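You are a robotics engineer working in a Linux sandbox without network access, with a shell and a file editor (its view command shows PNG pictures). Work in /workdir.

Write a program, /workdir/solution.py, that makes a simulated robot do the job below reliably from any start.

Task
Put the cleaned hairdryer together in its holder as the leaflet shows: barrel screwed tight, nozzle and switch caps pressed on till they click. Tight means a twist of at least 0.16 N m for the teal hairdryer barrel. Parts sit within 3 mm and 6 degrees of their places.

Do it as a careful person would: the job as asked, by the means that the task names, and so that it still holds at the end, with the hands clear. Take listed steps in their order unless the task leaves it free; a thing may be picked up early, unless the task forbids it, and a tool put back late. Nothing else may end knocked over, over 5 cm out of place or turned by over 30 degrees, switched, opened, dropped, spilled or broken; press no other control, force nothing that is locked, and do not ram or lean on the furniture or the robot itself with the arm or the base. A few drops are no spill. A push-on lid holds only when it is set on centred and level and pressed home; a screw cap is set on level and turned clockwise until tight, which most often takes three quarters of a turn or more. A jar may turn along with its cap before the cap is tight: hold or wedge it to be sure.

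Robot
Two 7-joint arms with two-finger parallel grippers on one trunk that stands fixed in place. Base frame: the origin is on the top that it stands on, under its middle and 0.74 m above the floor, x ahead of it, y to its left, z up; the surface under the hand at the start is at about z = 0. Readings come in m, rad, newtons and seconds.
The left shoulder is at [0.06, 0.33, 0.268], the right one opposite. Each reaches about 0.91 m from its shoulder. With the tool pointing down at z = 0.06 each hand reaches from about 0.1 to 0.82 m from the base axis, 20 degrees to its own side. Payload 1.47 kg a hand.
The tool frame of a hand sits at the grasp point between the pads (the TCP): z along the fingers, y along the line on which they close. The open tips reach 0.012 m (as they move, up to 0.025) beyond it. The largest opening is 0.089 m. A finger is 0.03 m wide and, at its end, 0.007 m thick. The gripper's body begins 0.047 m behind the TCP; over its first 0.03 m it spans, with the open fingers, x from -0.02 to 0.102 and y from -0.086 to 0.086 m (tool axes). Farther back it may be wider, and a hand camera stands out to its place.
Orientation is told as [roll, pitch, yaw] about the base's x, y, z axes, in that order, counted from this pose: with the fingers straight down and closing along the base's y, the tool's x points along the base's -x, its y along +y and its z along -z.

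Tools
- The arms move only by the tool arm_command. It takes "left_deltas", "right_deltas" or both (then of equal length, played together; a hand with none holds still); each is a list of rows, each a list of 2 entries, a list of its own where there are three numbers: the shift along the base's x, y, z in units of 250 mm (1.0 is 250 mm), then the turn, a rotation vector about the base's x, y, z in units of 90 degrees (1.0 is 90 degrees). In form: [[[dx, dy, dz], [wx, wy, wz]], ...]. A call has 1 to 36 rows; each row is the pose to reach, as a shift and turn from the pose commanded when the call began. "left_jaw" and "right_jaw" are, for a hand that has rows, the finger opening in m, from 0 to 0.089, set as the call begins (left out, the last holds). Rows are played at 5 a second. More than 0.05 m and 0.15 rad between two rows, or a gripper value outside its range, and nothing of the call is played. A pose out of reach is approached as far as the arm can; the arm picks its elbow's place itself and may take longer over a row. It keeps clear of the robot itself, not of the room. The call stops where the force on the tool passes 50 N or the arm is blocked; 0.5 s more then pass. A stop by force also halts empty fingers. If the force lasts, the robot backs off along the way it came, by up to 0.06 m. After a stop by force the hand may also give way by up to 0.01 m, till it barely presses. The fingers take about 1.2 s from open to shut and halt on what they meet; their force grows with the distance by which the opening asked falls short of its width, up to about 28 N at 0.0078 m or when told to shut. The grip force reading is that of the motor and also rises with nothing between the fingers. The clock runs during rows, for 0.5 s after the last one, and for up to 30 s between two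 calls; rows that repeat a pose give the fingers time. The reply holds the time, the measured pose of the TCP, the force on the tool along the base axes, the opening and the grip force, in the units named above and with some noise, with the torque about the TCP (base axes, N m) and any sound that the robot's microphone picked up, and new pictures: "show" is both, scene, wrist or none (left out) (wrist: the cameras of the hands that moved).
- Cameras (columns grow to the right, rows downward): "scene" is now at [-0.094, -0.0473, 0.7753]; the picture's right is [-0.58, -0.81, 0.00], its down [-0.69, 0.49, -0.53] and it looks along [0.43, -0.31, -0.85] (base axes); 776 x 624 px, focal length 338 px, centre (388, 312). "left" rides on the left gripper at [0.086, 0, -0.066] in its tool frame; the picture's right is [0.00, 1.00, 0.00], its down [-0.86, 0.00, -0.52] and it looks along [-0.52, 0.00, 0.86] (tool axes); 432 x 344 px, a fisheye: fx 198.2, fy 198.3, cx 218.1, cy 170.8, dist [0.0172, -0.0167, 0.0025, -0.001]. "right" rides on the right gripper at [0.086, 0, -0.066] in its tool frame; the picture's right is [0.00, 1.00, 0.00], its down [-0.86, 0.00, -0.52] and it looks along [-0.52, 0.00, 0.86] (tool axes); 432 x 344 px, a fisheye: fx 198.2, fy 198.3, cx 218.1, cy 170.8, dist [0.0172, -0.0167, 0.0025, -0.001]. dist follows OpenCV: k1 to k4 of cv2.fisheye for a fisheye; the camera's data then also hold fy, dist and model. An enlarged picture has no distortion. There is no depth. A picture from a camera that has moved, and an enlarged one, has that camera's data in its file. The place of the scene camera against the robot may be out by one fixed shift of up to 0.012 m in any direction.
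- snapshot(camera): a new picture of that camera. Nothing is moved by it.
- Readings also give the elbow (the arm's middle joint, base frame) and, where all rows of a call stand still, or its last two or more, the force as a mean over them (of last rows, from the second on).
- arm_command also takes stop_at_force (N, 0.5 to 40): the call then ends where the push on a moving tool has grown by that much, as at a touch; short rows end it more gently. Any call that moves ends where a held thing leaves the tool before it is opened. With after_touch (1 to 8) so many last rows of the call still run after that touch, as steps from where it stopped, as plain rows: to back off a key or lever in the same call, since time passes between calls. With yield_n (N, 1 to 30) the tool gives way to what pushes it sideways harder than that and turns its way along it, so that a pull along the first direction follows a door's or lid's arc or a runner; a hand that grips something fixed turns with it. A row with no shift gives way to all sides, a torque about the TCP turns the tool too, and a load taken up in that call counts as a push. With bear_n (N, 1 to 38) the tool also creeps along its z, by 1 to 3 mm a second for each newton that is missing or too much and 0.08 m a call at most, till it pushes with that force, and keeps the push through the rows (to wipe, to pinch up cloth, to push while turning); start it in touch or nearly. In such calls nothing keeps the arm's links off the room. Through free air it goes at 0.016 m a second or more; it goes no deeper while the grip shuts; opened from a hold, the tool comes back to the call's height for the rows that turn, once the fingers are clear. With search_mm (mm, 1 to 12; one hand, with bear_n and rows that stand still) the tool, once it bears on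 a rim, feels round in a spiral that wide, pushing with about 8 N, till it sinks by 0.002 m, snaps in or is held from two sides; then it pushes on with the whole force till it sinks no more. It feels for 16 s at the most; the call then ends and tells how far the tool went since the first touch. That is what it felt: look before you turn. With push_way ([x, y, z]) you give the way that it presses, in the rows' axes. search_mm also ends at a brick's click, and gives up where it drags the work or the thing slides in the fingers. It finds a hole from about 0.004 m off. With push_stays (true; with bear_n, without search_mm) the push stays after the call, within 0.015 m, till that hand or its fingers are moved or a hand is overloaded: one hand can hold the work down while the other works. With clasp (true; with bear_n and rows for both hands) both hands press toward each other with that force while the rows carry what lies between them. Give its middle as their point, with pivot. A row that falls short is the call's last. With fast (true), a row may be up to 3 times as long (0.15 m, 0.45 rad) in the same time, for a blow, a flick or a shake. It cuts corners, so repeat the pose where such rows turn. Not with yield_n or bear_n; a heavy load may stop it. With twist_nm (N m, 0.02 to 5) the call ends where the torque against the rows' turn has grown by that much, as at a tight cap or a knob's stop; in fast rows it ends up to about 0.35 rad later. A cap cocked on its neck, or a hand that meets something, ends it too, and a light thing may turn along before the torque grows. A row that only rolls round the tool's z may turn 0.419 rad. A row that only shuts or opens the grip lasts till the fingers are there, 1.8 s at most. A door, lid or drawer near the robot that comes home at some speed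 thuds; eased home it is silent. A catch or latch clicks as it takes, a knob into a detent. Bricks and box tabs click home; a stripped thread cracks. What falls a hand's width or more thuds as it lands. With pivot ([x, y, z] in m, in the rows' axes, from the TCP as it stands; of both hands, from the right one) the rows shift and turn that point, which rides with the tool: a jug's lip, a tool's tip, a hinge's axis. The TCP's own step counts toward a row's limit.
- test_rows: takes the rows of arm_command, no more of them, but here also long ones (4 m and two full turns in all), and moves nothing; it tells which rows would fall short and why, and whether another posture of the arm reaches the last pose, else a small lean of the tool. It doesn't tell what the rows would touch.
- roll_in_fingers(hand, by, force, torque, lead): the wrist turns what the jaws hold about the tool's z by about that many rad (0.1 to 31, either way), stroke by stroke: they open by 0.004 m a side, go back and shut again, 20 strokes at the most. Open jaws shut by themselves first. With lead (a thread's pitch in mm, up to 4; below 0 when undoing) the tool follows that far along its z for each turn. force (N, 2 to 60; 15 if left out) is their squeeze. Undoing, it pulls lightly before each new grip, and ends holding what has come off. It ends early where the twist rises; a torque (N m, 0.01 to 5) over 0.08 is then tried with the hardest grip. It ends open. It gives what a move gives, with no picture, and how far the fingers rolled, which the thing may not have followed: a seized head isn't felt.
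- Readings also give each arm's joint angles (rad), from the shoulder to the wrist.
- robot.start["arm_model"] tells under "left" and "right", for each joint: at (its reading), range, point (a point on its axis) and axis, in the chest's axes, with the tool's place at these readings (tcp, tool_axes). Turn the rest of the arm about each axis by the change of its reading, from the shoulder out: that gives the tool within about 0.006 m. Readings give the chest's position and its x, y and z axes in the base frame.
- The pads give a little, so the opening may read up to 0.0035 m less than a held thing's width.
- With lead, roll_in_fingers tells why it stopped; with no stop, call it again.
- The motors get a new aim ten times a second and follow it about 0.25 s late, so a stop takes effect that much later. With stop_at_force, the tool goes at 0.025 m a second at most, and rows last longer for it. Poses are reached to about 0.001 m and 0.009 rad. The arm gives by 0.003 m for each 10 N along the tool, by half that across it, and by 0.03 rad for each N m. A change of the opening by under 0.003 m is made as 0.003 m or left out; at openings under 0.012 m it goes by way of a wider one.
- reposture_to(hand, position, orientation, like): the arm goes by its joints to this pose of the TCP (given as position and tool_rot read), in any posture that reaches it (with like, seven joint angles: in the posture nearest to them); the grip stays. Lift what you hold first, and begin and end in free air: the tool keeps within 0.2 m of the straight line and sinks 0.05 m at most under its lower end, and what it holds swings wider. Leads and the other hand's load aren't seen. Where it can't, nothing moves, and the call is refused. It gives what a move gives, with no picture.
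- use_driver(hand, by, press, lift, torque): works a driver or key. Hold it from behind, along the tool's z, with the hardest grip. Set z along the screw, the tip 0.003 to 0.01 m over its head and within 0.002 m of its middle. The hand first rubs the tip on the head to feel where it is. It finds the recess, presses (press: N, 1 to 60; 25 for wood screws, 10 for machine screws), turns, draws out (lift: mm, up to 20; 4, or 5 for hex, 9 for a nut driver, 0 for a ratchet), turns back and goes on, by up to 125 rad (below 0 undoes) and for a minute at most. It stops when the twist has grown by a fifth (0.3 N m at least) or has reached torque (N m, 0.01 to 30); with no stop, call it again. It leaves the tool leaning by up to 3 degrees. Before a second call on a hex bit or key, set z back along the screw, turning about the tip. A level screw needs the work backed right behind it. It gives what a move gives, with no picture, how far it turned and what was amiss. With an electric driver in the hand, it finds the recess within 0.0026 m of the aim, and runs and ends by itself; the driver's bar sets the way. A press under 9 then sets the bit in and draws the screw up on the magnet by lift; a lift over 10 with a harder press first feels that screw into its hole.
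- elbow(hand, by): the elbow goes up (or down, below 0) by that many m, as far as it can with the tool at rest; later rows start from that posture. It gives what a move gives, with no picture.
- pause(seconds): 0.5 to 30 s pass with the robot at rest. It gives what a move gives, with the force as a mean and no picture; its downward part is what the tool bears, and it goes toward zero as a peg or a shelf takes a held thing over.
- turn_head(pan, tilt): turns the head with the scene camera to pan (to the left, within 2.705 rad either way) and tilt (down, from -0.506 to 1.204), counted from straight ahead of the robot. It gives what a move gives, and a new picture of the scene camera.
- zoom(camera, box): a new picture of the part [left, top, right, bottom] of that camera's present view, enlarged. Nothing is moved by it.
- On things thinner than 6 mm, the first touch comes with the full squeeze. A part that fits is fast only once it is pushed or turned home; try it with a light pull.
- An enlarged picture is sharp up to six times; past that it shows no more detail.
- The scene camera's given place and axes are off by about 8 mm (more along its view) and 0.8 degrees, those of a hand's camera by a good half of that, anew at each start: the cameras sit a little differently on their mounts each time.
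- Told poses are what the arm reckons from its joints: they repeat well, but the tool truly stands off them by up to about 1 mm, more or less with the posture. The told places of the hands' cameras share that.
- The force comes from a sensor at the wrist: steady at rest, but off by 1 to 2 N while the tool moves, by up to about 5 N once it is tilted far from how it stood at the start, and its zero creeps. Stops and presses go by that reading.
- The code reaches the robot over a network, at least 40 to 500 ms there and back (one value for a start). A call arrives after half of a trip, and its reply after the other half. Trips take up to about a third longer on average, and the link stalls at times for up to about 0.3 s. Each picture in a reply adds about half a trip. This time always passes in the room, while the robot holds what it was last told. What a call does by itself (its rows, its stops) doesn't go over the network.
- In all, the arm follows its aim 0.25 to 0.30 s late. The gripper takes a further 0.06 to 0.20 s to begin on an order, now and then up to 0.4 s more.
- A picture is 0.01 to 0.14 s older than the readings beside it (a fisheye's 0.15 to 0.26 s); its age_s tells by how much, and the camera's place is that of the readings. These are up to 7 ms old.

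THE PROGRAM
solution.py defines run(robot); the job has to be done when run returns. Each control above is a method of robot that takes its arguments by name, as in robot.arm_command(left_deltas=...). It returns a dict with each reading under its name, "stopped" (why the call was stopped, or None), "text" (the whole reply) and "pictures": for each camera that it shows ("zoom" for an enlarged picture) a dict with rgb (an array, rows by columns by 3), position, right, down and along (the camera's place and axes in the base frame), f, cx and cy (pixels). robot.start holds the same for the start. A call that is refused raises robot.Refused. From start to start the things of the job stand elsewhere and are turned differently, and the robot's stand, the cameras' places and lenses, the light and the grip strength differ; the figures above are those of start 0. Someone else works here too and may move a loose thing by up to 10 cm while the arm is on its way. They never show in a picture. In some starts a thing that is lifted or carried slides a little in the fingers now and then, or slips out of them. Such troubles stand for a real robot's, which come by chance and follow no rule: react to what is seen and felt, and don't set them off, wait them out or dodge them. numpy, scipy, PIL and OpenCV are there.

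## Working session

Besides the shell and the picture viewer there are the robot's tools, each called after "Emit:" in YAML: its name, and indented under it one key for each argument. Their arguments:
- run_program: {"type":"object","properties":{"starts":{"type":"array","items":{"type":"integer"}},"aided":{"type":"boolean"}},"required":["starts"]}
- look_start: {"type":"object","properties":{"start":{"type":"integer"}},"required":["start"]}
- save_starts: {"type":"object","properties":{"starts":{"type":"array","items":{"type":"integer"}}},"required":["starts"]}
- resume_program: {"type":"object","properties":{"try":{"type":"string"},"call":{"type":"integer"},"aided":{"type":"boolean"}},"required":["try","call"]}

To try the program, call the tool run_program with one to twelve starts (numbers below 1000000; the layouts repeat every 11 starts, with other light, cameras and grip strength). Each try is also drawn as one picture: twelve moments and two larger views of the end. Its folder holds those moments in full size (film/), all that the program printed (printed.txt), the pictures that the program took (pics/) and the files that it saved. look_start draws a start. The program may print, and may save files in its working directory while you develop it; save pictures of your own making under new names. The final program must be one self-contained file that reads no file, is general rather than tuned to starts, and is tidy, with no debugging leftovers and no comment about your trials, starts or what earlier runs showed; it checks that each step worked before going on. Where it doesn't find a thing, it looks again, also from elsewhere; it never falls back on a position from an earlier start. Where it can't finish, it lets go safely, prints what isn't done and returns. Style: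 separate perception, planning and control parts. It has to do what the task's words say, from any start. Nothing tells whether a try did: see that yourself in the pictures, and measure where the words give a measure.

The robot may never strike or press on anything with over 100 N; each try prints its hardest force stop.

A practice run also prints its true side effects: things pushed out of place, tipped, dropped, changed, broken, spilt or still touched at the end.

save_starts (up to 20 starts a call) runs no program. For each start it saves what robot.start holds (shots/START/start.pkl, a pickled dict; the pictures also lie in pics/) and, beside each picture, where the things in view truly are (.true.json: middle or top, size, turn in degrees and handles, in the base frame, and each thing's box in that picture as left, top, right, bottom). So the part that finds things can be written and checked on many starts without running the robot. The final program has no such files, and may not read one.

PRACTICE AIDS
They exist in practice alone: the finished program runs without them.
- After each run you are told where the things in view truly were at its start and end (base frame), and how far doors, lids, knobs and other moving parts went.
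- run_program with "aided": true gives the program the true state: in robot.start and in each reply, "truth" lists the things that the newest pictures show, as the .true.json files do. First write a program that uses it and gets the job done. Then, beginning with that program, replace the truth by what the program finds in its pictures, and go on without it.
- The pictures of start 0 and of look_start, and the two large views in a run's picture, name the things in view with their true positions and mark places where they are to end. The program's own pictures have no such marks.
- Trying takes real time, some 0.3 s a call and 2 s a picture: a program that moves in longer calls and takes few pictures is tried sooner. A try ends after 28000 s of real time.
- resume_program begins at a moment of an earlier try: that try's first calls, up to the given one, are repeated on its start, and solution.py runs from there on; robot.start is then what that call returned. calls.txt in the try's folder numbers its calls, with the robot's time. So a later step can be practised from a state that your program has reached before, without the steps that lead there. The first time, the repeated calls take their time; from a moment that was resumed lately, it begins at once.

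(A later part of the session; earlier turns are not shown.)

```bash
cd /workdir; cat src/c_vision.py
```

```text
# ======================================================================================================================
# Perception
# ======================================================================================================================

DIRECTIONS = 8  # edge directions that are told apart in a search


def tones_of(rgb, blur):
    """A picture on a scale on which a contrast counts alike in light and shade."""
    return cv2.GaussianBlur(np.log(rgb.astype(np.float32) + 50), (0, 0), blur)


def in_percent(shares):
    return np.round(shares * 100).astype(np.int8)


class Mount:
    """How the hand's camera truly sits against its told pose."""

    def __init__(self):
        self.error = np.eye(4)


class View:
    """A picture of the hand's camera, with the gripper as it stood in it."""

    def __init__(self, picture, mount, hand):
        self.rgb, self.mount, self.hand, self.levels = picture["rgb"], mount, hand, {}
        self.focus = np.array([picture["f"], picture.get("fy", picture["f"])])
        self.centre = np.array([picture["cx"], picture["cy"]])
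        self.fisheye = picture["dist"] if picture.get("model") == "fisheye" else None
        self.told = shift(*np.array(picture["position"]) * 1000)
        self.told[:3, :3] = Rotation.from_matrix(np.c_[picture["right"], picture["down"], picture["along"]]).as_matrix()

    @property
    def pose(self):
        return self.told @ self.mount.error

    @property
    def eye(self):
        return place_of(self.pose)

    def bend(self, angle):
        return 1 + sum(k * angle ** (2 * i) for i, k in enumerate(self.fisheye, 1))

    def pixels(self, local):
        """Where points in the camera's frame show."""
        if self.fisheye is None:
            return self.centre + self.focus * local[..., :2] / np.maximum(local[..., 2:], 1e-3)
        off = np.linalg.norm(local[..., :2], axis=-1, keepdims=True) + 1e-9
        angle = np.arctan2(off, local[..., 2:])
        return self.centre + self.focus * angle * self.bend(angle) * local[..., :2] / off

    def project(self, points):
        return self.pixels(apply(inverse(self.pose), points))

    def rays(self, pixels):
        """The directions, in the base frame, in which these pixels look."""
        flat = (np.asarray(pixels, float) - self.centre) / self.focus
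        if self.fisheye is not None:
            angle = bent = np.linalg.norm(flat, axis=1, keepdims=True) + 1e-9
            for _ in range(4):
                angle = bent / self.bend(angle)
            flat = flat * np.tan(angle) / bent
        return unit(np.c_[flat, np.ones(len(flat))] @ self.pose[:3, :3].T)

    def frames(self, pixels, border=4):
        return np.all((pixels > border) & (pixels < np.array(self.rgb.shape[1::-1]) - 1 - border), axis=-1)

    @cached_property
    def ground(self):
        """The place on the table in the middle of the picture."""
        ray = self.rays([np.array(self.rgb.shape[1::-1]) / 2])[0]
        return self.eye - ray * self.eye[2] / min(ray[2], -0.3)

    def shows(self, body):
        """Whether some of the body may lie within the picture."""
        return bool(self.frames(self.project(body.middle), -body.shape.radius / self.grain(body.middle)))

    def grain(self, place):
        """The size of a pixel at this place."""
        return max(apply(inverse(self.pose), place)[2], 1.0) / self.focus[0]

    def coarser(self, factor):
        """The same view with pixels about that many times as large."""
        level = int(np.clip(round(2 * np.log2(factor)), 0, 5))
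        if level and level not in self.levels:
            scale = 2 ** (-level / 2)
            small = self.levels[level] = object.__new__(View)
            small.mount, small.hand, small.fisheye, small.told = self.mount, self.hand, self.fisheye, self.told
            small.rgb = cv2.resize(self.rgb, None, fx=scale, fy=scale, interpolation=cv2.INTER_AREA)
            small.focus, small.centre = self.focus * scale, (self.centre + 0.5) * scale - 0.5
        return self.levels.get(level, self)

    @cached_property
    def tones(self):
        return tones_of(self.rgb, blur=0.8)

    @cached_property
    def clear(self):
        """The pixels that the gripper does not cover."""
        mask = np.ones(self.rgb.shape[:2], np.uint8)
        for solid in self.hand.shape.solids:
            local = apply(inverse(self.pose) @ self.hand.pose, solid.edges()[:, :3])
            local = local[local[:, 2] > 20]
            if len(local) > 2:
                cv2.fillConvexPoly(mask, cv2.convexHull(np.round(self.pixels(local)).astype(np.int32)), 0)
        return cv2.erode(mask, np.ones((7, 7), np.uint8), borderValue=0).astype(bool)

    @cached_property
    def edge_maps(self):
        """For each direction, how much more like an edge than their surroundings the pixels look, in percent."""
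        tones = tones_of(self.rgb, blur=1.06)
        dx, dy = cv2.Sobel(tones, -1, 1, 0) / 8, cv2.Sobel(tones, -1, 0, 1) / 8
        slopes = np.array([np.linalg.norm(dx * np.sin(a) - dy * np.cos(a), axis=2)
                           for a in np.arange(DIRECTIONS, dtype=np.float32) * np.float32(np.pi / DIRECTIONS)])
        maps = np.clip((slopes - 1.5 * np.roll(slopes, DIRECTIONS // 2, 0) - 0.006) / 0.025, 0, 1)
        maps = np.array([cv2.dilate(m, np.ones((3, 3), np.uint8)) for m in maps])
        return in_percent(maps - cv2.blur(maps.mean(0), (21, 21)))

    @cached_property
    def colour_maps(self):
        """For each colour of the models, how well the pixels match it, in percent. The table sets the white balance."""
        red, green, blue = np.moveaxis(np.log(cv2.GaussianBlur(self.rgb.astype(np.float32), (0, 0), 1.2) + 8), 2, 0)
        warm, cool, light = red - green, blue - green, np.maximum(np.maximum(red, green), blue)
        table = (warm > 0) & (warm < 0.25) & (cool > -0.35) & (cool < -0.08) & (light > 4.2)
        usual = [np.median(c[table]) for c in (warm, cool, light)] if table.mean() > 0.05 else (0.1, -0.18, 5.0)
        warm, cool, light = warm - usual[0], cool - usual[1], light - usual[2]

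        def above(value, low, high):
            return np.clip((value - low) / (high - low), 0, 1)

        plain = above(np.hypot(warm + 0.08, cool - 0.17), 0.35, 0.2)
        matches = {"teal": above(warm, -0.2, -0.45) * above(cool, 0.55, 0.35),
                   "red": above(warm, 0.35, 0.7) * above(cool, -0.2, 0),
                   "blue": above(cool, 0.4, 0.65),
                   "copper": cv2.dilate(above(warm, 0.06, 0.2) * above(cool, -0.02, -0.14), np.ones((3, 3), np.uint8)),
                   "black": above(light, -0.4, -0.8) * plain,
                   "grey": above(cool, 0.04, 0.12) * above(light, -1.3, -0.9) * plain,
                   "steel": above(cool, -0.05, 0.07) * above(light, -1.2, -0.8) * plain,
                   "pale": above(cool, 0, 0.08) * above(light, -0.35, -0.05) * plain,
                   "beige": above(cool, 0.1, 0.02) * above(np.hypot(warm, cool + 0.08), 0.4, 0.25)}
        return {colour: in_percent(match) for colour, match in matches.items()}


def in_sight(points, eye, bodies):
    """Which of the points no body hides from the eye."""
    seen = np.ones(len(points), bool)
    for body in bodies:
        rays = unit(eye - points)
        to_middle = body.middle - points
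        along = (to_middle * rays).sum(1)
        half = np.sqrt(np.maximum(body.shape.radius ** 2 - (to_middle ** 2).sum(1) + along ** 2, 0))
        first, last = np.maximum(along - half, 1.5), np.minimum(along + half, np.linalg.norm(eye - points, axis=1) - 20)
        ask = seen & (last > first)
        if ask.any():
            steps = np.linspace(first[ask], last[ask], int((last - first)[ask].max() / 3) + 2).T
            probes = points[ask, None] + rays[ask, None] * steps[..., None]
            seen[ask] = ~body.contains(probes.reshape(-1, 3), -0.4).reshape(steps.shape).any(1)
    return seen


def outline(body, eye, blockers, most=None):
    """The points and directions of the edges that a body shows to the eye past the blockers."""
    rows = body.shape.edges
    local = apply(inverse(body.pose), eye)
    left, right = (rows[:, 6:12].reshape(-1, 2, 3) @ local > body.shape.face_offsets).T
    rows = rows[(left != right) | (left & (rows[:, 12] > 0))]
    if most:
        rows = rows[::len(rows) // most + 1]
    points, ways = apply(body.pose, rows[:, :3]), rows[:, 3:6] @ body.pose[:3, :3].T
    seen = in_sight(points, eye, blockers)
    return points[seen], ways[seen]


def likeness(body, view, offsets, blockers=(), least=0.7):
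    """How well the view shows the body moved by each offset (0 to about 1); nan where under `least` of it is seen."""
    back = inverse(view.pose)
    shifts = (np.asarray(offsets) @ back[:3, :3].T).astype(np.float32)[:, None]
    height, width = view.clear.shape

    def look_up(points, maps, layers=0):
        pixels = view.pixels(apply(back, points).astype(np.float32) + shifts)
        column, row = (np.clip(pixels[..., i] + 0.5, 0, size - 1).astype(int) for i, size in enumerate((width, height)))
        usable = view.clear[row, column]
        return (maps[layers, row, column] * usable).sum(1) / 100, usable.sum(1)

    matches = []
    for colour, spots in body.shape.colours.items():
        spots = apply(body.pose, spots)
        total, used = look_up(spots[in_sight(spots, view.eye, blockers)], view.colour_maps[colour][None])
        matches.append((total + 0.05) / (used + 0.1))
    colour = np.mean(matches, axis=0)
    if colour.max() < 0.2 and not blockers:
        return np.zeros(len(shifts))
    points, ways = outline(body, view.eye, blockers, most=130)
    if len(points) < 10:
        return np.full(len(shifts), np.nan)
    across = view.project(points + ways) - view.project(points)
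    layers = np.round(np.arctan2(across[:, 1], across[:, 0]) * DIRECTIONS / np.pi).astype(int) % DIRECTIONS
    found, count = look_up(points, view.edge_maps, layers)
    score = found / np.maximum(count, 1) * (0.2 + 0.8 * colour) / 0.7
    return np.where(count > least * len(points), score, np.nan)


def nearest_edges(view, pixels, normals, reach):
    """How far along its normal, within `reach` pixels, an edge lies from each pixel, and how clear it is."""
    steps = np.arange(-reach - 1, reach + 1.01, 0.5)
    profile = 0
    for aside in (-2, 0, 2):
        at = (pixels + aside * normals[:, ::-1] * (-1, 1))[:, None] + steps[:, None] * normals[:, None]
        profile = profile + cv2.remap(view.tones, at.astype(np.float32), None, cv2.INTER_CUBIC,
                                      borderMode=cv2.BORDER_REPLICATE) / 3
    slope = np.linalg.norm(profile[:, 2:] - profile[:, :-2], axis=2)
    peak = (slope[:, 1:-1] >= slope[:, :-2]) & (slope[:, 1:-1] > slope[:, 2:])
    merit = peak * np.clip(slope[:, 1:-1] - 0.01, 0, 0.08) * np.exp(-(steps[2:-2] / reach) ** 2)
    rows, best = np.arange(len(pixels)), merit.argmax(1) + 1
    before, top, after = slope[rows, best - 1], slope[rows, best], slope[rows, best + 1]
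    offset = steps[best + 1] + 0.25 * (before - after) / np.minimum(before - 2 * top + after, -1e-9)
    return np.where(merit.any(1), offset, 0), np.clip((top - 0.01) / 0.04, 0, 1) * merit.any(1)


class Fit:
    """A body that is to be laid over pictures, and how far it may shift along and turn about the axes of `about`."""

    def __init__(self, body, slack, about=None):
        self.body, self.slack, self.first = body, np.array(slack, float), body.pose
        self.about = shift(*body.place) if about is None else about

    def set(self, step):
        self.body.pose = self.about @ nudge(step) @ inverse(self.about) @ self.first


def nudge(step):
    """The pose of a small shift and turn, given as six numbers."""
    return shift(*step[:3]) @ turn(*step[3:])


def edge_misses(fit, view, others, span):
    """How far the body's edges miss the picture's, and how that changes as the body or the camera moves."""
    points, ways = outline(fit.body, view.eye, [fit.body, *others])
    pixels = view.project(points)
    keep = view.frames(pixels)
    points, ways, pixels = points[keep], ways[keep], pixels[keep]
    if len(points) < 5:
        return None
    normals = unit((view.project(points + 0.1 * ways) - pixels)[:, ::-1] * (-1, 1))
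    window = max(2.0, span / view.grain(fit.body.middle))
    miss, weight = nearest_edges(view, pixels, normals, window)
    seen = apply(inverse(view.pose), points)
    pull = np.stack([((view.pixels(seen + 0.1 * axis) - pixels) * normals).sum(1) * 10 for axis in np.eye(3)], axis=1)
    own = pull @ view.pose[:3, :3].T @ fit.about[:3, :3]
    return (miss, weight, np.full(len(miss), window / 3),
            np.c_[own, np.cross(apply(inverse(fit.about), points), own)], -np.c_[pull, np.cross(seen, pull)])


def align(fits, views, others=(), reach=3.0, calibrate=0.0):
    """Moves the bodies till their edges lie on those in the views; tells for each what share of them then does.

    `reach` is how far off an edge may be at first. With `calibrate`, the camera's mount is fitted as well: 1 leaves it
    as free as it is at the start.
    """
    mount, first_error = views[0].mount, views[0].mount.error
    slack = np.concatenate([fit.slack for fit in fits] + [np.repeat([6, 0.015], 3) * calibrate])
    state, shares = np.zeros(len(slack)), np.zeros(len(fits))
    for span in np.geomspace(reach, 0.5, 7):
        blocks = []
        for index, fit in enumerate(fits):
            around = [*others, *(other.body for other in fits if other is not fit)]
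            for view in views:
                found = view.shows(fit.body) and edge_misses(fit, view, [view.hand, *around], span)
                if found:
                    slope = np.zeros((len(found[0]), len(slack)))
                    slope[:, 6 * index:6 * index + 6], slope[:, -6:] = found[3:]
                    blocks.append((*found[:3], slope * slack, np.full(len(slope), index)))
        if not blocks:
            return np.zeros(len(fits))
        miss, weight, tolerance, slope, owner = (np.concatenate(column) for column in zip(*blocks))
        step = np.zeros(len(slack))
        for _ in range(6):
            trust = weight / (tolerance ** 2 + (miss - slope @ step) ** 2) / 10
            step = np.linalg.solve(slope.T * trust @ slope + np.eye(len(slack)), slope.T @ (trust * miss) - state)
        state += step
        for fit, values in zip(fits, (state * slack).reshape(-1, 6)):
            fit.set(values)
        mount.error = first_error @ nudge((state * slack)[-6:])
        agreeing = weight * (np.abs(miss - slope @ step) < 2 * tolerance)
        shares = np.bincount(owner, agreeing, len(fits)) / np.maximum(np.bincount(owner, minlength=len(fits)), 1)
    return shares


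def resting(shape, rest, place):
    """The shape as it lies on the table with its middle over a place, tilted toward x."""
    tilt, spin = np.multiply(rest, DEG)
    pose = turn(0, tilt, 0) @ turn(0, 0, spin) @ shift(*-shape.middle)
    return Body(shape, moved(pose, (*place[:2], -(apply(pose, shape.points)[:, 2].min() if tilt else pose[2, 3]))))


def is_lying(body):
    return bool(np.sin(tilt_of(body.pose)) > 0.3)


def likely_poses(body, views, spread, swing, grain):
    """Yields the poses that the views suggest for a body that may slide by `spread` and turn by `swing`, best first.

    The views are taken with pixels of the size `grain`, and the poses tried three of those apart.
    """
    shape, centre, step, tile = body.shape, body.middle * (1, 1, 0), 3 * grain, 20
    axis = np.arange(-spread, spread + step, step)
    grid = centre + np.stack(np.meshgrid(axis, axis, 0.0, indexing="ij"), axis=-1)[:, :, 0]
    swing = min(swing, np.pi if is_lying(body) else shape.period / 2)
    angles = np.linspace(-swing, swing, int(np.ceil(2 * swing * shape.radius / (1.5 * step))) + 1)
    poses = [turn(0, 0, angle) @ moved(body.pose, -centre) for angle in angles]
    total, seen = np.zeros((2, len(poses), len(axis), len(axis)), np.float32)
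    for view in views:
        view = view.coarser(grain / view.grain(view.ground))
        tinted = np.max([view.colour_maps[colour] for colour in shape.colours], axis=0) > 50
        busy = view.edge_maps.max(0) > 50
        size = int(min(shape.radius, 25) / grain) * 2 + 1
        likely = cv2.dilate(tinted.astype(np.uint8), np.ones((size // 2, size // 2), np.uint8))
        likely &= cv2.dilate(busy.astype(np.uint8), np.ones((size + 12, size + 12), np.uint8))
        pixels = view.project(grid + UP * body.middle[2])
        framed = view.frames(pixels)
        column, row = np.moveaxis((pixels * framed[..., None]).astype(int), -1, 0)
        framed &= view.clear[row, column]
        worth = framed & (likely[row, column] > 0)
        scores = np.tile(np.where(framed, 0, np.nan).astype(np.float32), (len(poses), 1, 1))
        for i, j in np.unique(np.argwhere(worth) // tile, axis=0) * tile:
            cells = np.nonzero(worth[i:i + tile, j:j + tile])
            places = grid[i:i + tile, j:j + tile][cells]
            anchor = places.mean(0)
            for score, pose in zip(scores, poses):
                trial = Body(shape, moved(pose, anchor))
                score[i:i + tile, j:j + tile][cells] = likeness(trial, view, places - anchor, [trial] * (spread < 50))
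        seen += np.isfinite(scores)
        total += np.isfinite(scores) * maximum_filter(np.nan_to_num(scores), (1, 3, 3))
    merit = uniform_filter(total / (seen + 0.5), (1, 3, 3))
    while merit.max() > 0.15:
        index, *cell = np.unravel_index(merit.argmax(), merit.shape)
        yield Body(shape, moved(poses[index], grid[tuple(cell)]))
        near = np.linalg.norm(grid - grid[tuple(cell)], axis=-1) < max(12, 0.5 * shape.radius)
        merit[(np.abs(wrapped(angles - angles[index])) < 2.3)[:, None, None] & near] = 0


def sightings(body, views, spread, others=(), most=3):
    """The likeliest poses of a body that are clear of the other bodies: found coarsely, then each more finely."""
    grain = float(np.clip(body.shape.radius / 32, 0.9, 3))
    rough = (found for found in likely_poses(body, views, spread, np.pi, grain)
             if not any(other.contains(found.points, -3 * grain).any() for other in others))
    return [next(likely_poses(found, views, 7 * grain, 0.4, max(0.6 * grain, 0.9)), found)
            for found in islice(rough, most)]


def attitudes(shape, step):
    """Poses about `step` rad apart, in which a shape may be turned about its middle."""
    def around(span, lever):
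        return np.linspace(0, span, int(span * lever / step) + 1, endpoint=False)

    for tilt in np.arange(0, np.pi + step / 2 if len(shape.rests) > 1 else 0.6, step):
        spins, headings = around(shape.period, np.sin(tilt) / 2), around(2 * np.pi, 1 if shape.period else np.sin(tilt))
        for spin, heading in product(spins, headings):
            yield turn(0, 0, heading) @ turn(0, tilt, 0) @ turn(0, 0, spin) @ shift(*-shape.middle)


def perches(points, places, relief, give):
    """The shifts over the places by which a body of these points would rest on the relief, wholly or in part.

    It touches where it is less than `give` over the relief, and it has to touch on all sides of the origin.
    """
    gaps = relief.gaps(places[:, None] + points)
    lowest = gaps.min(1)
    sides = (gaps < lowest[:, None] + give) @ (points @ circle(1, 0, 8).T > -give)
    return (places - np.outer(lowest, UP))[sides.all(1) & (lowest < points[:, 2].min() - 2)]


def perched_sightings(shape, views, relief, centre, spread, most=10):
    """The likeliest poses in which a shape lies on other things, or leans on them, within `spread` of `centre`."""
    grain = float(np.clip(shape.radius / 28, 0.9, 3))
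    views, step, found = [view.coarser(grain / view.grain(view.ground)) for view in views], 2.5 * grain, []
    half = min(spread, 50)
    tile = np.mgrid[-half:half:step, -half:half:step, :1].reshape(3, -1).T + centre * (1, 1, 0)
    tiles = [tile + (x, y, 0) for x, y in product(np.arange(half - spread, spread, 2 * half), repeat=2)]
    tiles = [tile[relief.gaps(tile[:, None] + shape.radius * np.vstack([circle(1, 0), circle(0.5, 0)])).min(1) < 0]
             for tile in tiles]
    sample = thinned(shape.points, 1.3 * step)
    for pose, tile in product(attitudes(shape, 2.3 * step / shape.radius), filter(len, tiles)):
        shifts = perches(apply(pose, sample), tile, relief, give=step)
        if len(shifts):
            trial = Body(shape, moved(pose, shifts.mean(0)))
            scores = np.array([likeness(trial, view, shifts - shifts.mean(0)) for view in views])
            merits = np.nansum(scores, axis=0) / (np.isfinite(scores).sum(0) + 1)
            found.append((merits.max(), Body(shape, moved(pose, shifts[merits.argmax()]))))
    best = []
    for _, body in sorted(found, key=lambda pair: -pair[0]):
        if len(best) < most and sum(apart(body.middle, other.middle) < 10 for other in best) < 3:
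            best.append(body)
    return best


def on_table(body, slack=8.0):
    """The fit of a body that may slide and turn on the table, and roll if it lies on its side."""
    lying = is_lying(body)
    about = shift(*body.middle) @ turn(0, 0, bearing(body.pose[:3, 2]))
    return Fit(body, (slack, slack, 0, 0.15 * lying, 0, 0.15 * bool(lying or body.shape.period)), about)


def afloat(body, tilt):
    """The fit of a body that may be shifted in any way, and be tilted by about `tilt`."""
    about = body.pose @ shift(*body.shape.middle * (0, 0, 1))
    return Fit(body, (3, 3, 4, tilt, tilt, 0.1 * bool(body.shape.period)), about)


def certainty(body, views, others=()):
    """How well the views agree that the body is there (0 to about 1); nan if none shows its place."""
    scores = [likeness(body, view.coarser(0.9 / view.grain(body.middle)), np.zeros((1, 3)), [body, *others])[0]
              for view in views if view.shows(body)]
    scores = [score for score in scores if np.isfinite(score)]
    return float(np.mean(scores)) if scores else np.nan


def stereo_points(views):
    """Points on the surfaces around, found by matching the marks in each view with those in the next two."""
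    finder, marks, points = cv2.SIFT_create(contrastThreshold=0.015), [], []
    for view in views:
        keys, looks = finder.detectAndCompute(cv2.cvtColor(view.rgb, cv2.COLOR_RGB2GRAY), view.clear.astype(np.uint8))
        if len(keys) > 10:
            marks.append((view, view.rays([key.pt for key in keys]), np.sqrt(looks / looks.sum(1, keepdims=True))))
    for index, (view, rays, looks) in enumerate(marks):
        for other, other_rays, other_looks in marks[index + 1:index + 3]:
            base = other.eye - view.eye
            unlike = np.sqrt(np.maximum(2 - 2 * looks @ other_looks.T, 0))
            unlike[np.abs(unit(np.cross(base, rays)) @ other_rays.T) > 0.012] = 2
            match, ranked = unlike.argmin(1), np.sort(unlike, axis=1)
            good = (ranked[:, 0] < 0.45) & (ranked[:, 0] < 0.8 * ranked[:, 1])
            good &= unlike.argmin(0)[match] == np.arange(len(match))
            a, b = rays[good], other_rays[match[good]]
            cosine = (a * b).sum(1)
            depth = (a @ base - cosine * (b @ base)) / np.maximum(1 - cosine ** 2, 1e-6)
            points.append((view.eye + a * depth[:, None])[(depth > 100) & (depth < 800) & (cosine < np.cos(0.12))])
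    return np.vstack(points) if points else np.zeros((0, 3))


def boards_among(points, border=25.0, spacing=10.0):
    """Points all over the upright boards (leaflets, furniture) on which these scattered points lie."""
    random, boards = np.random.default_rng(0), [np.zeros((0, 3))]
    while len(points) >= 12:
        corners = points[random.integers(len(points), size=(3, 1500))]
        normals = unit(np.cross(corners[1] - corners[0], corners[2] - corners[0]))
        votes = np.abs(points @ normals.T - (corners[0] * normals).sum(1)) < 4
        votes &= np.linalg.norm(points[:, None] - corners[0], axis=2) < 250
        votes &= np.linalg.norm(normals[:, :2], axis=1) > 0.65
        on = votes[:, votes.sum(0).argmax()]
        if on.sum() < 12:
            break
        for _ in range(3):
            middle = points[on].mean(0)
            normal = np.linalg.svd(points[on] - middle, full_matrices=False)[2][2]
            along = unit(np.cross(UP, normal))
            slope = np.cross(normal, along)
            across, up, off = ((points - middle) @ np.c_[along, slope, normal]).T
            spots = np.sort(np.r_[across[np.abs(off) < 6], -np.inf, 0, np.inf])
            gaps = np.nonzero(np.diff(spots) > 60)[0]
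            left, right = spots[gaps + 1][spots[gaps + 1] <= 0].max(), spots[gaps][spots[gaps] >= 0].min()
            within = (across >= left) & (across <= right)
            on = on | within & (np.abs(off) < 6)
        grid = np.meshgrid(np.arange(left - border, right + border, spacing),
                           np.arange(-middle[2] / max(slope[2], 0.5), up[on].max() + border, spacing))
        boards.append(middle + np.outer(grid[0], along) + np.outer(grid[1], slope))
        points = points[~(on | within & (np.abs(off) < 25))]
    return np.vstack(boards)
```

```bash
cd /workdir; cat src/d_scene.py src/g_scout.py
```

```text
TABLE_MIDDLE, TABLE_SPREAD = (260, -330), 520  # of the square in which things are looked for
LIKELY, SURE = 0.7, 0.88  # merits from which a part counts as found: in the overview, and in views of its own


class Scene:
    """What is known of the things around the robot."""

    def __init__(self):
        self.fixed, self.loose, self.boards = {}, {}, np.zeros((0, 3))  # the first two give a shape's body
        self.overview, self.misses = [], []  # the last: shapes, with the places where they were sought in vain

    def bodies(self, but=None):
        return [body for body in (*self.fixed.values(), *self.loose.values()) if body.shape is not but]

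    def top(self, body):
        """The height of a body, of what lies close to it, or of the hairdryer so far, whichever is highest."""
        close = [other for other in self.loose.values() if apart(other.middle, body.middle) < 90]
        return max(other.points[:, 2].max() for other in (body, *close, *self.fixed.values()))

    def lay_over(self, fit, views):
        """Lays a body over the views; gives the share of its edges that fit, and how sure it is to be there."""
        body, others = fit.body, self.bodies(but=fit.body.shape)
        share = align([fit], views, others, reach=max(4.0, body.shape.radius / 8))[0]
        return share, certainty(body, views, others)

    def merit(self, fit, views):
        """Lays a body over the views, and tells how well they show it; 0 if they don't."""
        body, (share, sure) = fit.body, self.lay_over(fit, views)
        doubt = 0.1 * sum(shape is body.shape and apart(place, body.middle) < 15 for shape, place in self.misses)
        upright = tilt_of(body.pose) < 0.1
        return share + 0.3 * min(sure, 0.7) + 0.04 * upright - doubt if share > 0.6 and sure > 0.25 else 0.0

    def still_shows(self, body, view):
        """Whether a close view, in which the fingers may hide much, shows a loose body at about its place."""
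        share, sure = self.lay_over(on_table(body), [view])
        return share > 0.4 and not sure < 0.2

    def shows_afloat(self, body, views):
        """Whether the views show a body at about its pose, from which it may be a little shifted and tilted."""
        share, sure = self.lay_over(afloat(body, 0.04), views)
        return share > 0.45 and not sure < 0.1

    def find_holder(self):
        """Finds the holder in the overview, and by it roughly the camera's mount."""
        views = self.overview
        for body in sightings(resting(HOLDER, HOLDER.rests[0], TABLE_MIDDLE), views, TABLE_SPREAD, most=1):
            align([on_table(body)], views, reach=14)
            share = align([on_table(body)], views, reach=8, calibrate=1)[0]
            reverse = Body(HOLDER, body.pose @ shift(100, 0, 0) @ turn(0, 0, np.pi))
            body = max(body, reverse, key=lambda way_round: certainty(way_round, views))
            if share > 0.5 and certainty(body, views) > 0.4:
                self.fixed[HOLDER] = body
        return HOLDER in self.fixed

    def find_parts(self):
        """Looks in the overview for the parts whose places aren't known."""
        for part in PARTS:
            if part not in self.loose and part not in self.fixed:
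                self.find(part, self.overview, TABLE_MIDDLE, TABLE_SPREAD, LIKELY)

    def find(self, shape, views, centre, spread, least):
        """Looks within `spread` of `centre` for a part on the table; gives the merit that a better find has to beat."""
        others = [STAND, *self.bodies(but=shape)]
        for rest in shape.rests:
            for body in sightings(resting(shape, rest, centre), views, spread, others):
                merit = self.merit(on_table(body), views)
                if merit > least:
                    self.loose[shape], least = body, merit
            if least > 0.95:
                centre, spread = self.loose[shape].middle, min(spread, 30)
        return least

    def find_perched(self, shape, views, centre, spread, least, guesses=()):
        """The same for a part that lies on other things, or leans on them."""
        for body in (*guesses, *perched_sightings(shape, views, Relief(self.bodies(but=shape)), centre, spread)):
            merit = self.merit(afloat(body, 0.15), views)
            if merit > least:
                self.loose[shape], least = body, merit

    def examine(self, body, views):
        """Decides by enlarged views whether a sighting is true, and if so, how the part lies."""
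        least = self.find(body.shape, views, body.middle, 15, SURE)
        self.find_perched(body.shape, views, body.middle, 15, least + 0.06, guesses=[body])
        if body.shape not in self.loose:
            self.misses.append((body.shape, body.middle))

    def calibrate(self, bodies, views, reach, freedom=1.0):
        """Fits the camera's mount together with the places of the holder and of these bodies."""
        others = [body for body in self.loose.values() if body not in bodies]
        align([on_table(body, 3) for body in (self.fixed[HOLDER], *bodies)], views, others, reach, freedom)

    def find_boards(self, views):
        points = stereo_points(views)
        points = points[(points[:, 2] > 25) & ~np.any([body.contains(points, 20) for body in self.bodies()], axis=0)]
        self.boards = boards_among(points)

    def gone(self, view):
        """The loose parts whose places the view shows without them."""
        return [body for body in self.loose.values() if view.frames(view.project(body.middle), 20)
                and certainty(body, [view], self.bodies(but=body.shape)) < 0.2]

    def bare(self, place, radius):
        """Whether the table is bare around this place."""
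        spots, tints = place + np.vstack([circle(radius, 0), circle(radius / 2, 0, 6)]), []
        for view in self.overview:
            pixels = view.project(spots)
            column, row = pixels[view.frames(pixels)].astype(int).T
            tints += list(view.colour_maps["beige"][row, column][view.clear[row, column]])
        return len(tints) > 10 and np.mean(tints) > 80


def fit_in_hand(body, view, others, lean=0.0, aside=4.0):
    """Lays a held body over the view; gives the share of its edges that fit, and its pose.

    It may tip between the pads, slide along the fingers (or at the angle `lean` to them), and `aside` across that.
    The nozzle, which is held by its round foot, may also spin.
    """
    pads, spins, found = view.hand.pose @ shift(0, 0, 12) @ turn(0, lean, 0), body.shape is NOZZLE, []
    for spin in (0, -0.07, 0.07) if spins else (0,):
        fit = Fit(Body(body.shape, body.pose @ turn(0, 0, spin)), (aside, 0.3, 4, 0.003, 0.08, 0.04 * spins), pads)
        found.append((align([fit], [view], others, reach=2.5)[0], fit.body.pose))
    return max(found, key=lambda pair: pair[0])


def find_in_hand(body, view, others):
    """The same for a body that may have slid far. One view hardly tells depth, so the plainest slide is preferred."""
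    tool, shape, found = view.hand.pose, body.shape, []
    small = view.coarser(0.7 / view.grain(place_of(tool)))
    for lean, aside in {(0, 0), (round(lean_of(tool), 1), 0), (0, 4)}:
        pads = tool @ shift(0, 0, 12) @ turn(0, lean, 0)
        slides = np.array(list(product(np.arange(-2 * aside, 2 * aside + 1) * 1.5, [0], np.arange(-6, 22, 1.5))))
        slides, guesses = slides @ pads[:3, :3].T, []
        for pitch in np.arange(-4, 5) * min(0.1, 3 / shape.radius):
            tipped = Body(shape, pads @ turn(0, pitch, 0) @ inverse(pads) @ body.pose)
            scores = np.nan_to_num(likeness(tipped, small, slides, [tipped, view.hand], least=0.2))
            guesses.append((scores.max(), Body(shape, moved(tipped.pose, slides[scores.argmax()]))))
        for guess in [body] + [guess for _, guess in sorted(guesses, key=lambda pair: -pair[0])[:2]]:
            share, pose = fit_in_hand(guess, view, others, lean, aside + 0.3)
            found.append((share + 0.05 * (guess is body) + 0.08 * (aside == 0), share, pose))
    return max(found, key=lambda entry: entry[0])[1:]


class Scout:
    """Takes the arm's camera where it is needed, and keeps the scene up to date."""

    def __init__(self, arm, scene):
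        self.arm, self.scene = arm, scene
        self.last_seen = {}  # the places of parts that have gone missing

    def scan(self, azimuths, far, body=None):
        """Goes round the ring, and at each azimuth yields a view of a body, or of the near or far part of the table."""
        arm = self.arm
        arm.ascend()
        for azimuth in np.clip(azimuths, *AZIMUTHS):
            pose = station(azimuth, radius=330, lean=-22 * DEG) if far else station(azimuth)
            arm.go(arm.route(pose)[1:-1] + [pose])
            yield arm.close_view(body) if body else arm.view_of(BASE + toward(azimuth) * (450 if far else 255), 190)

    def look_over(self, place, body=None):
        """Views from several places on the ring: of the table around a place, or enlarged ones of a body there."""
        azimuths, radius = bearing(place - BASE) + np.array([-20, 0, 20]) * DEG, apart(place, BASE)
        near = list(self.scan(azimuths, False, body)) if radius < 450 else []
        return near + (list(self.scan(azimuths[::-1], True, body)) if radius > 270 else [])

    def look_around(self, body, height, angles):
        """Views of a body from straight above its foot, with the wrist at each of the angles."""
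        arm, views = self.arm, []
        arm.go([at_height(arm.tool, height), tool_pose((*body.place[:2], height), heading_of(arm.tool))], 20)
        for angle in sorted(angles, reverse=bool(arm.wrist_turn > np.mean(angles))):
            arm.turn_wrist(angle)
            views.append(arm.close_view(body))
        return views

    def hover(self, place):
        self.arm.travel(tool_pose((*place[:2], TRAVEL_Z), bearing(place - BASE)))

    def survey(self, offset):
        """Looks over the whole table for all that isn't found yet. The holder serves to measure the camera's mount."""
        scene, wide = self.scene, []
        scene.overview = list(self.scan(np.linspace(*AZIMUTHS, 7) + offset, far=False))
        for view in self.scan(np.linspace(*AZIMUTHS[::-1], 8) + offset, far=True):
            scene.overview.append(view)
            wide.append(self.arm.wide_view())
        if HOLDER in scene.fixed:
            scene.find_parts()
        elif scene.find_holder():
            self.hover(scene.fixed[HOLDER].place)
            close = self.look_around(scene.fixed[HOLDER], 140, ALL_ROUND)
            scene.calibrate([], scene.overview + close, reach=8)
            scene.find_parts()
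            scene.calibrate(scene.loose.values(), scene.overview + close, reach=3)
            scene.find_boards(wide)

    def find_all(self):
        """Surveys the table, from other places if need be, till the holder and all the parts are found."""
        for offset in (0, 10 * DEG, -7 * DEG):
            if len(self.scene.loose) < len(PARTS):
                self.survey(offset)
        if HOLDER not in self.scene.fixed:
            raise Failure("the holder is nowhere to be seen")
        for body in list(self.scene.loose.values()):
            if tilt_of(body.pose) > 0.1:
                self.confirm(body.shape)

    def confirm(self, part):
        """Has a closer look at a part that was sighted; tells whether it is there."""
        if part in self.scene.loose:
            body = self.scene.loose.pop(part)
            self.scene.examine(body, self.look_over(body.middle, body))
        return part in self.scene.loose

    def search_near(self, part, place):
        """Looks for a part around a place: on the table, and on top of other things."""
        views = self.look_over(place)
        for find, spread in ((self.scene.find, 180), (self.scene.find_perched, 150)):
            find(part, views, place, spread, LIKELY)
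            if self.confirm(part):
                return True
        return False

    def search_seat(self, step):
        """Looks whether a part has fallen onto its seat, be it askew."""
        scene, body = self.scene, Body(step.part, moved(seat_of(step, self.scene), UP * step.touch))
        self.hover(body.place)
        views = self.look_around(body, scene.top(body) + 50, ALL_ROUND)
        if scene.shows_afloat(body, views):
            scene.loose[step.part] = body
        else:
            scene.find_perched(step.part, views, body.place, 25, SURE)

    def search_table(self, part, offset):
        """Surveys the table for a part, and goes to each sighting of it till one turns out to be true."""
        self.survey(offset)
        while part in self.scene.loose and not self.confirm(part):
            self.scene.find_parts()

    def locate(self, step):
        """Finds a part that has gone missing: near where it was lost, on its seat, or anywhere on the table."""
        part, scene, seat = step.part, self.scene, place_of(seat_of(step, self.scene))
        place = self.last_seen.get(part, seat)
        over_seat = apart(place, seat) < 100
        searches = [partial(self.search_near, part, place), *[partial(self.search_seat, step)] * over_seat,
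                    partial(self.search_table, part, 10 * DEG), partial(self.search_near, part, seat),
                    partial(self.search_table, part, -7 * DEG)]
        while part not in scene.loose:
            if not searches:
                raise Failure(f"the {part.name} is nowhere to be seen")
            searches.pop(0)()
        body = scene.loose[part]
        if is_seated(step, body, scene) and not step.fastening:
            self.hover(body.place)
            self.inspect(step, scene.loose.pop(part))
        elif over_seat and apart(body.middle, seat) > 60:
            self.inspect_again(STEPS[STEPS.index(step) - 1])

    def inspect_again(self, step):
        """Checks that a part which only rests in its place was not knocked from it by a falling one."""
        if step.part in self.scene.fixed and not step.fastening:
            self.hover(self.scene.fixed[step.part].place)
            self.inspect(step, self.scene.fixed.pop(step.part))

    def lose(self, part, place):
        self.scene.loose.pop(part, None)
        self.last_seen[part] = place

    def check_surroundings(self, body):
        """From above a part, checks that it and its neighbours are still where they were."""
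        above, changed = self.arm.tool, []
        for old in self.scene.gone(self.arm.view_of(body.middle, 200)):
            self.lose(old.shape, old.middle)
            if self.search_near(old.shape, old.middle) and apart(self.scene.loose[old.shape].middle, old.middle) < 5:
                self.scene.loose[old.shape] = old
            else:
                changed.append(old.shape.name)
        if changed:
            raise Setback(f"moved from its place: {', '.join(changed)}")
        if self.arm.off(above) > 4:
            self.arm.travel(above)

    def check_place(self, body):
        """Measures a loose part again from where the hand is, near or around it; gives the view of it."""
        view, expected = self.arm.close_view(body), body.middle
        if not self.scene.still_shows(body, view):
            self.lose(body.shape, expected)
            self.scene.misses.append((body.shape, expected))
            raise Setback(f"the {body.shape.name} is not where it was")
        if apart(body.middle, expected) > 5:
            raise Setback(f"the {body.shape.name} has shifted")
        return view

    def inspect(self, step, body):
        """Measures a part that was put in from several sides, and checks that it sits in its place."""
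        scene, part, left_at = self.scene, step.part, body.pose
        two_sides = np.clip(self.arm.wrist_turn, -1.6, 1.6) + np.array([-0.8, 0.8])
        for angles in (ALL_ROUND if part is HOUSING else two_sides, ALL_ROUND * 0.9):
            body.pose = shift(*place_of(left_at)[:2], step.seat) @ turn(0, 0, bearing(left_at[:3, 0]))
            views = self.look_around(body, scene.top(body) + 40, angles)
            if part is HOUSING:
                scene.calibrate([body], views, reach=3, freedom=0.15)
            seen = Body(part, body.pose)
            shown = scene.shows_afloat(seen, views)
            if shown and is_seated(step, seen, scene):
                align([on_table(body, 2)], views, scene.bodies())
                scene.fixed[part] = body
                return
        if step.fastening:
            raise Failure(f"the {part.name} is fastened, but is not seen in its place")
        self.lose(part, body.place)
        if shown:
            scene.loose[part] = seen
        raise Setback(f"the {part.name} does not sit in its place")
```

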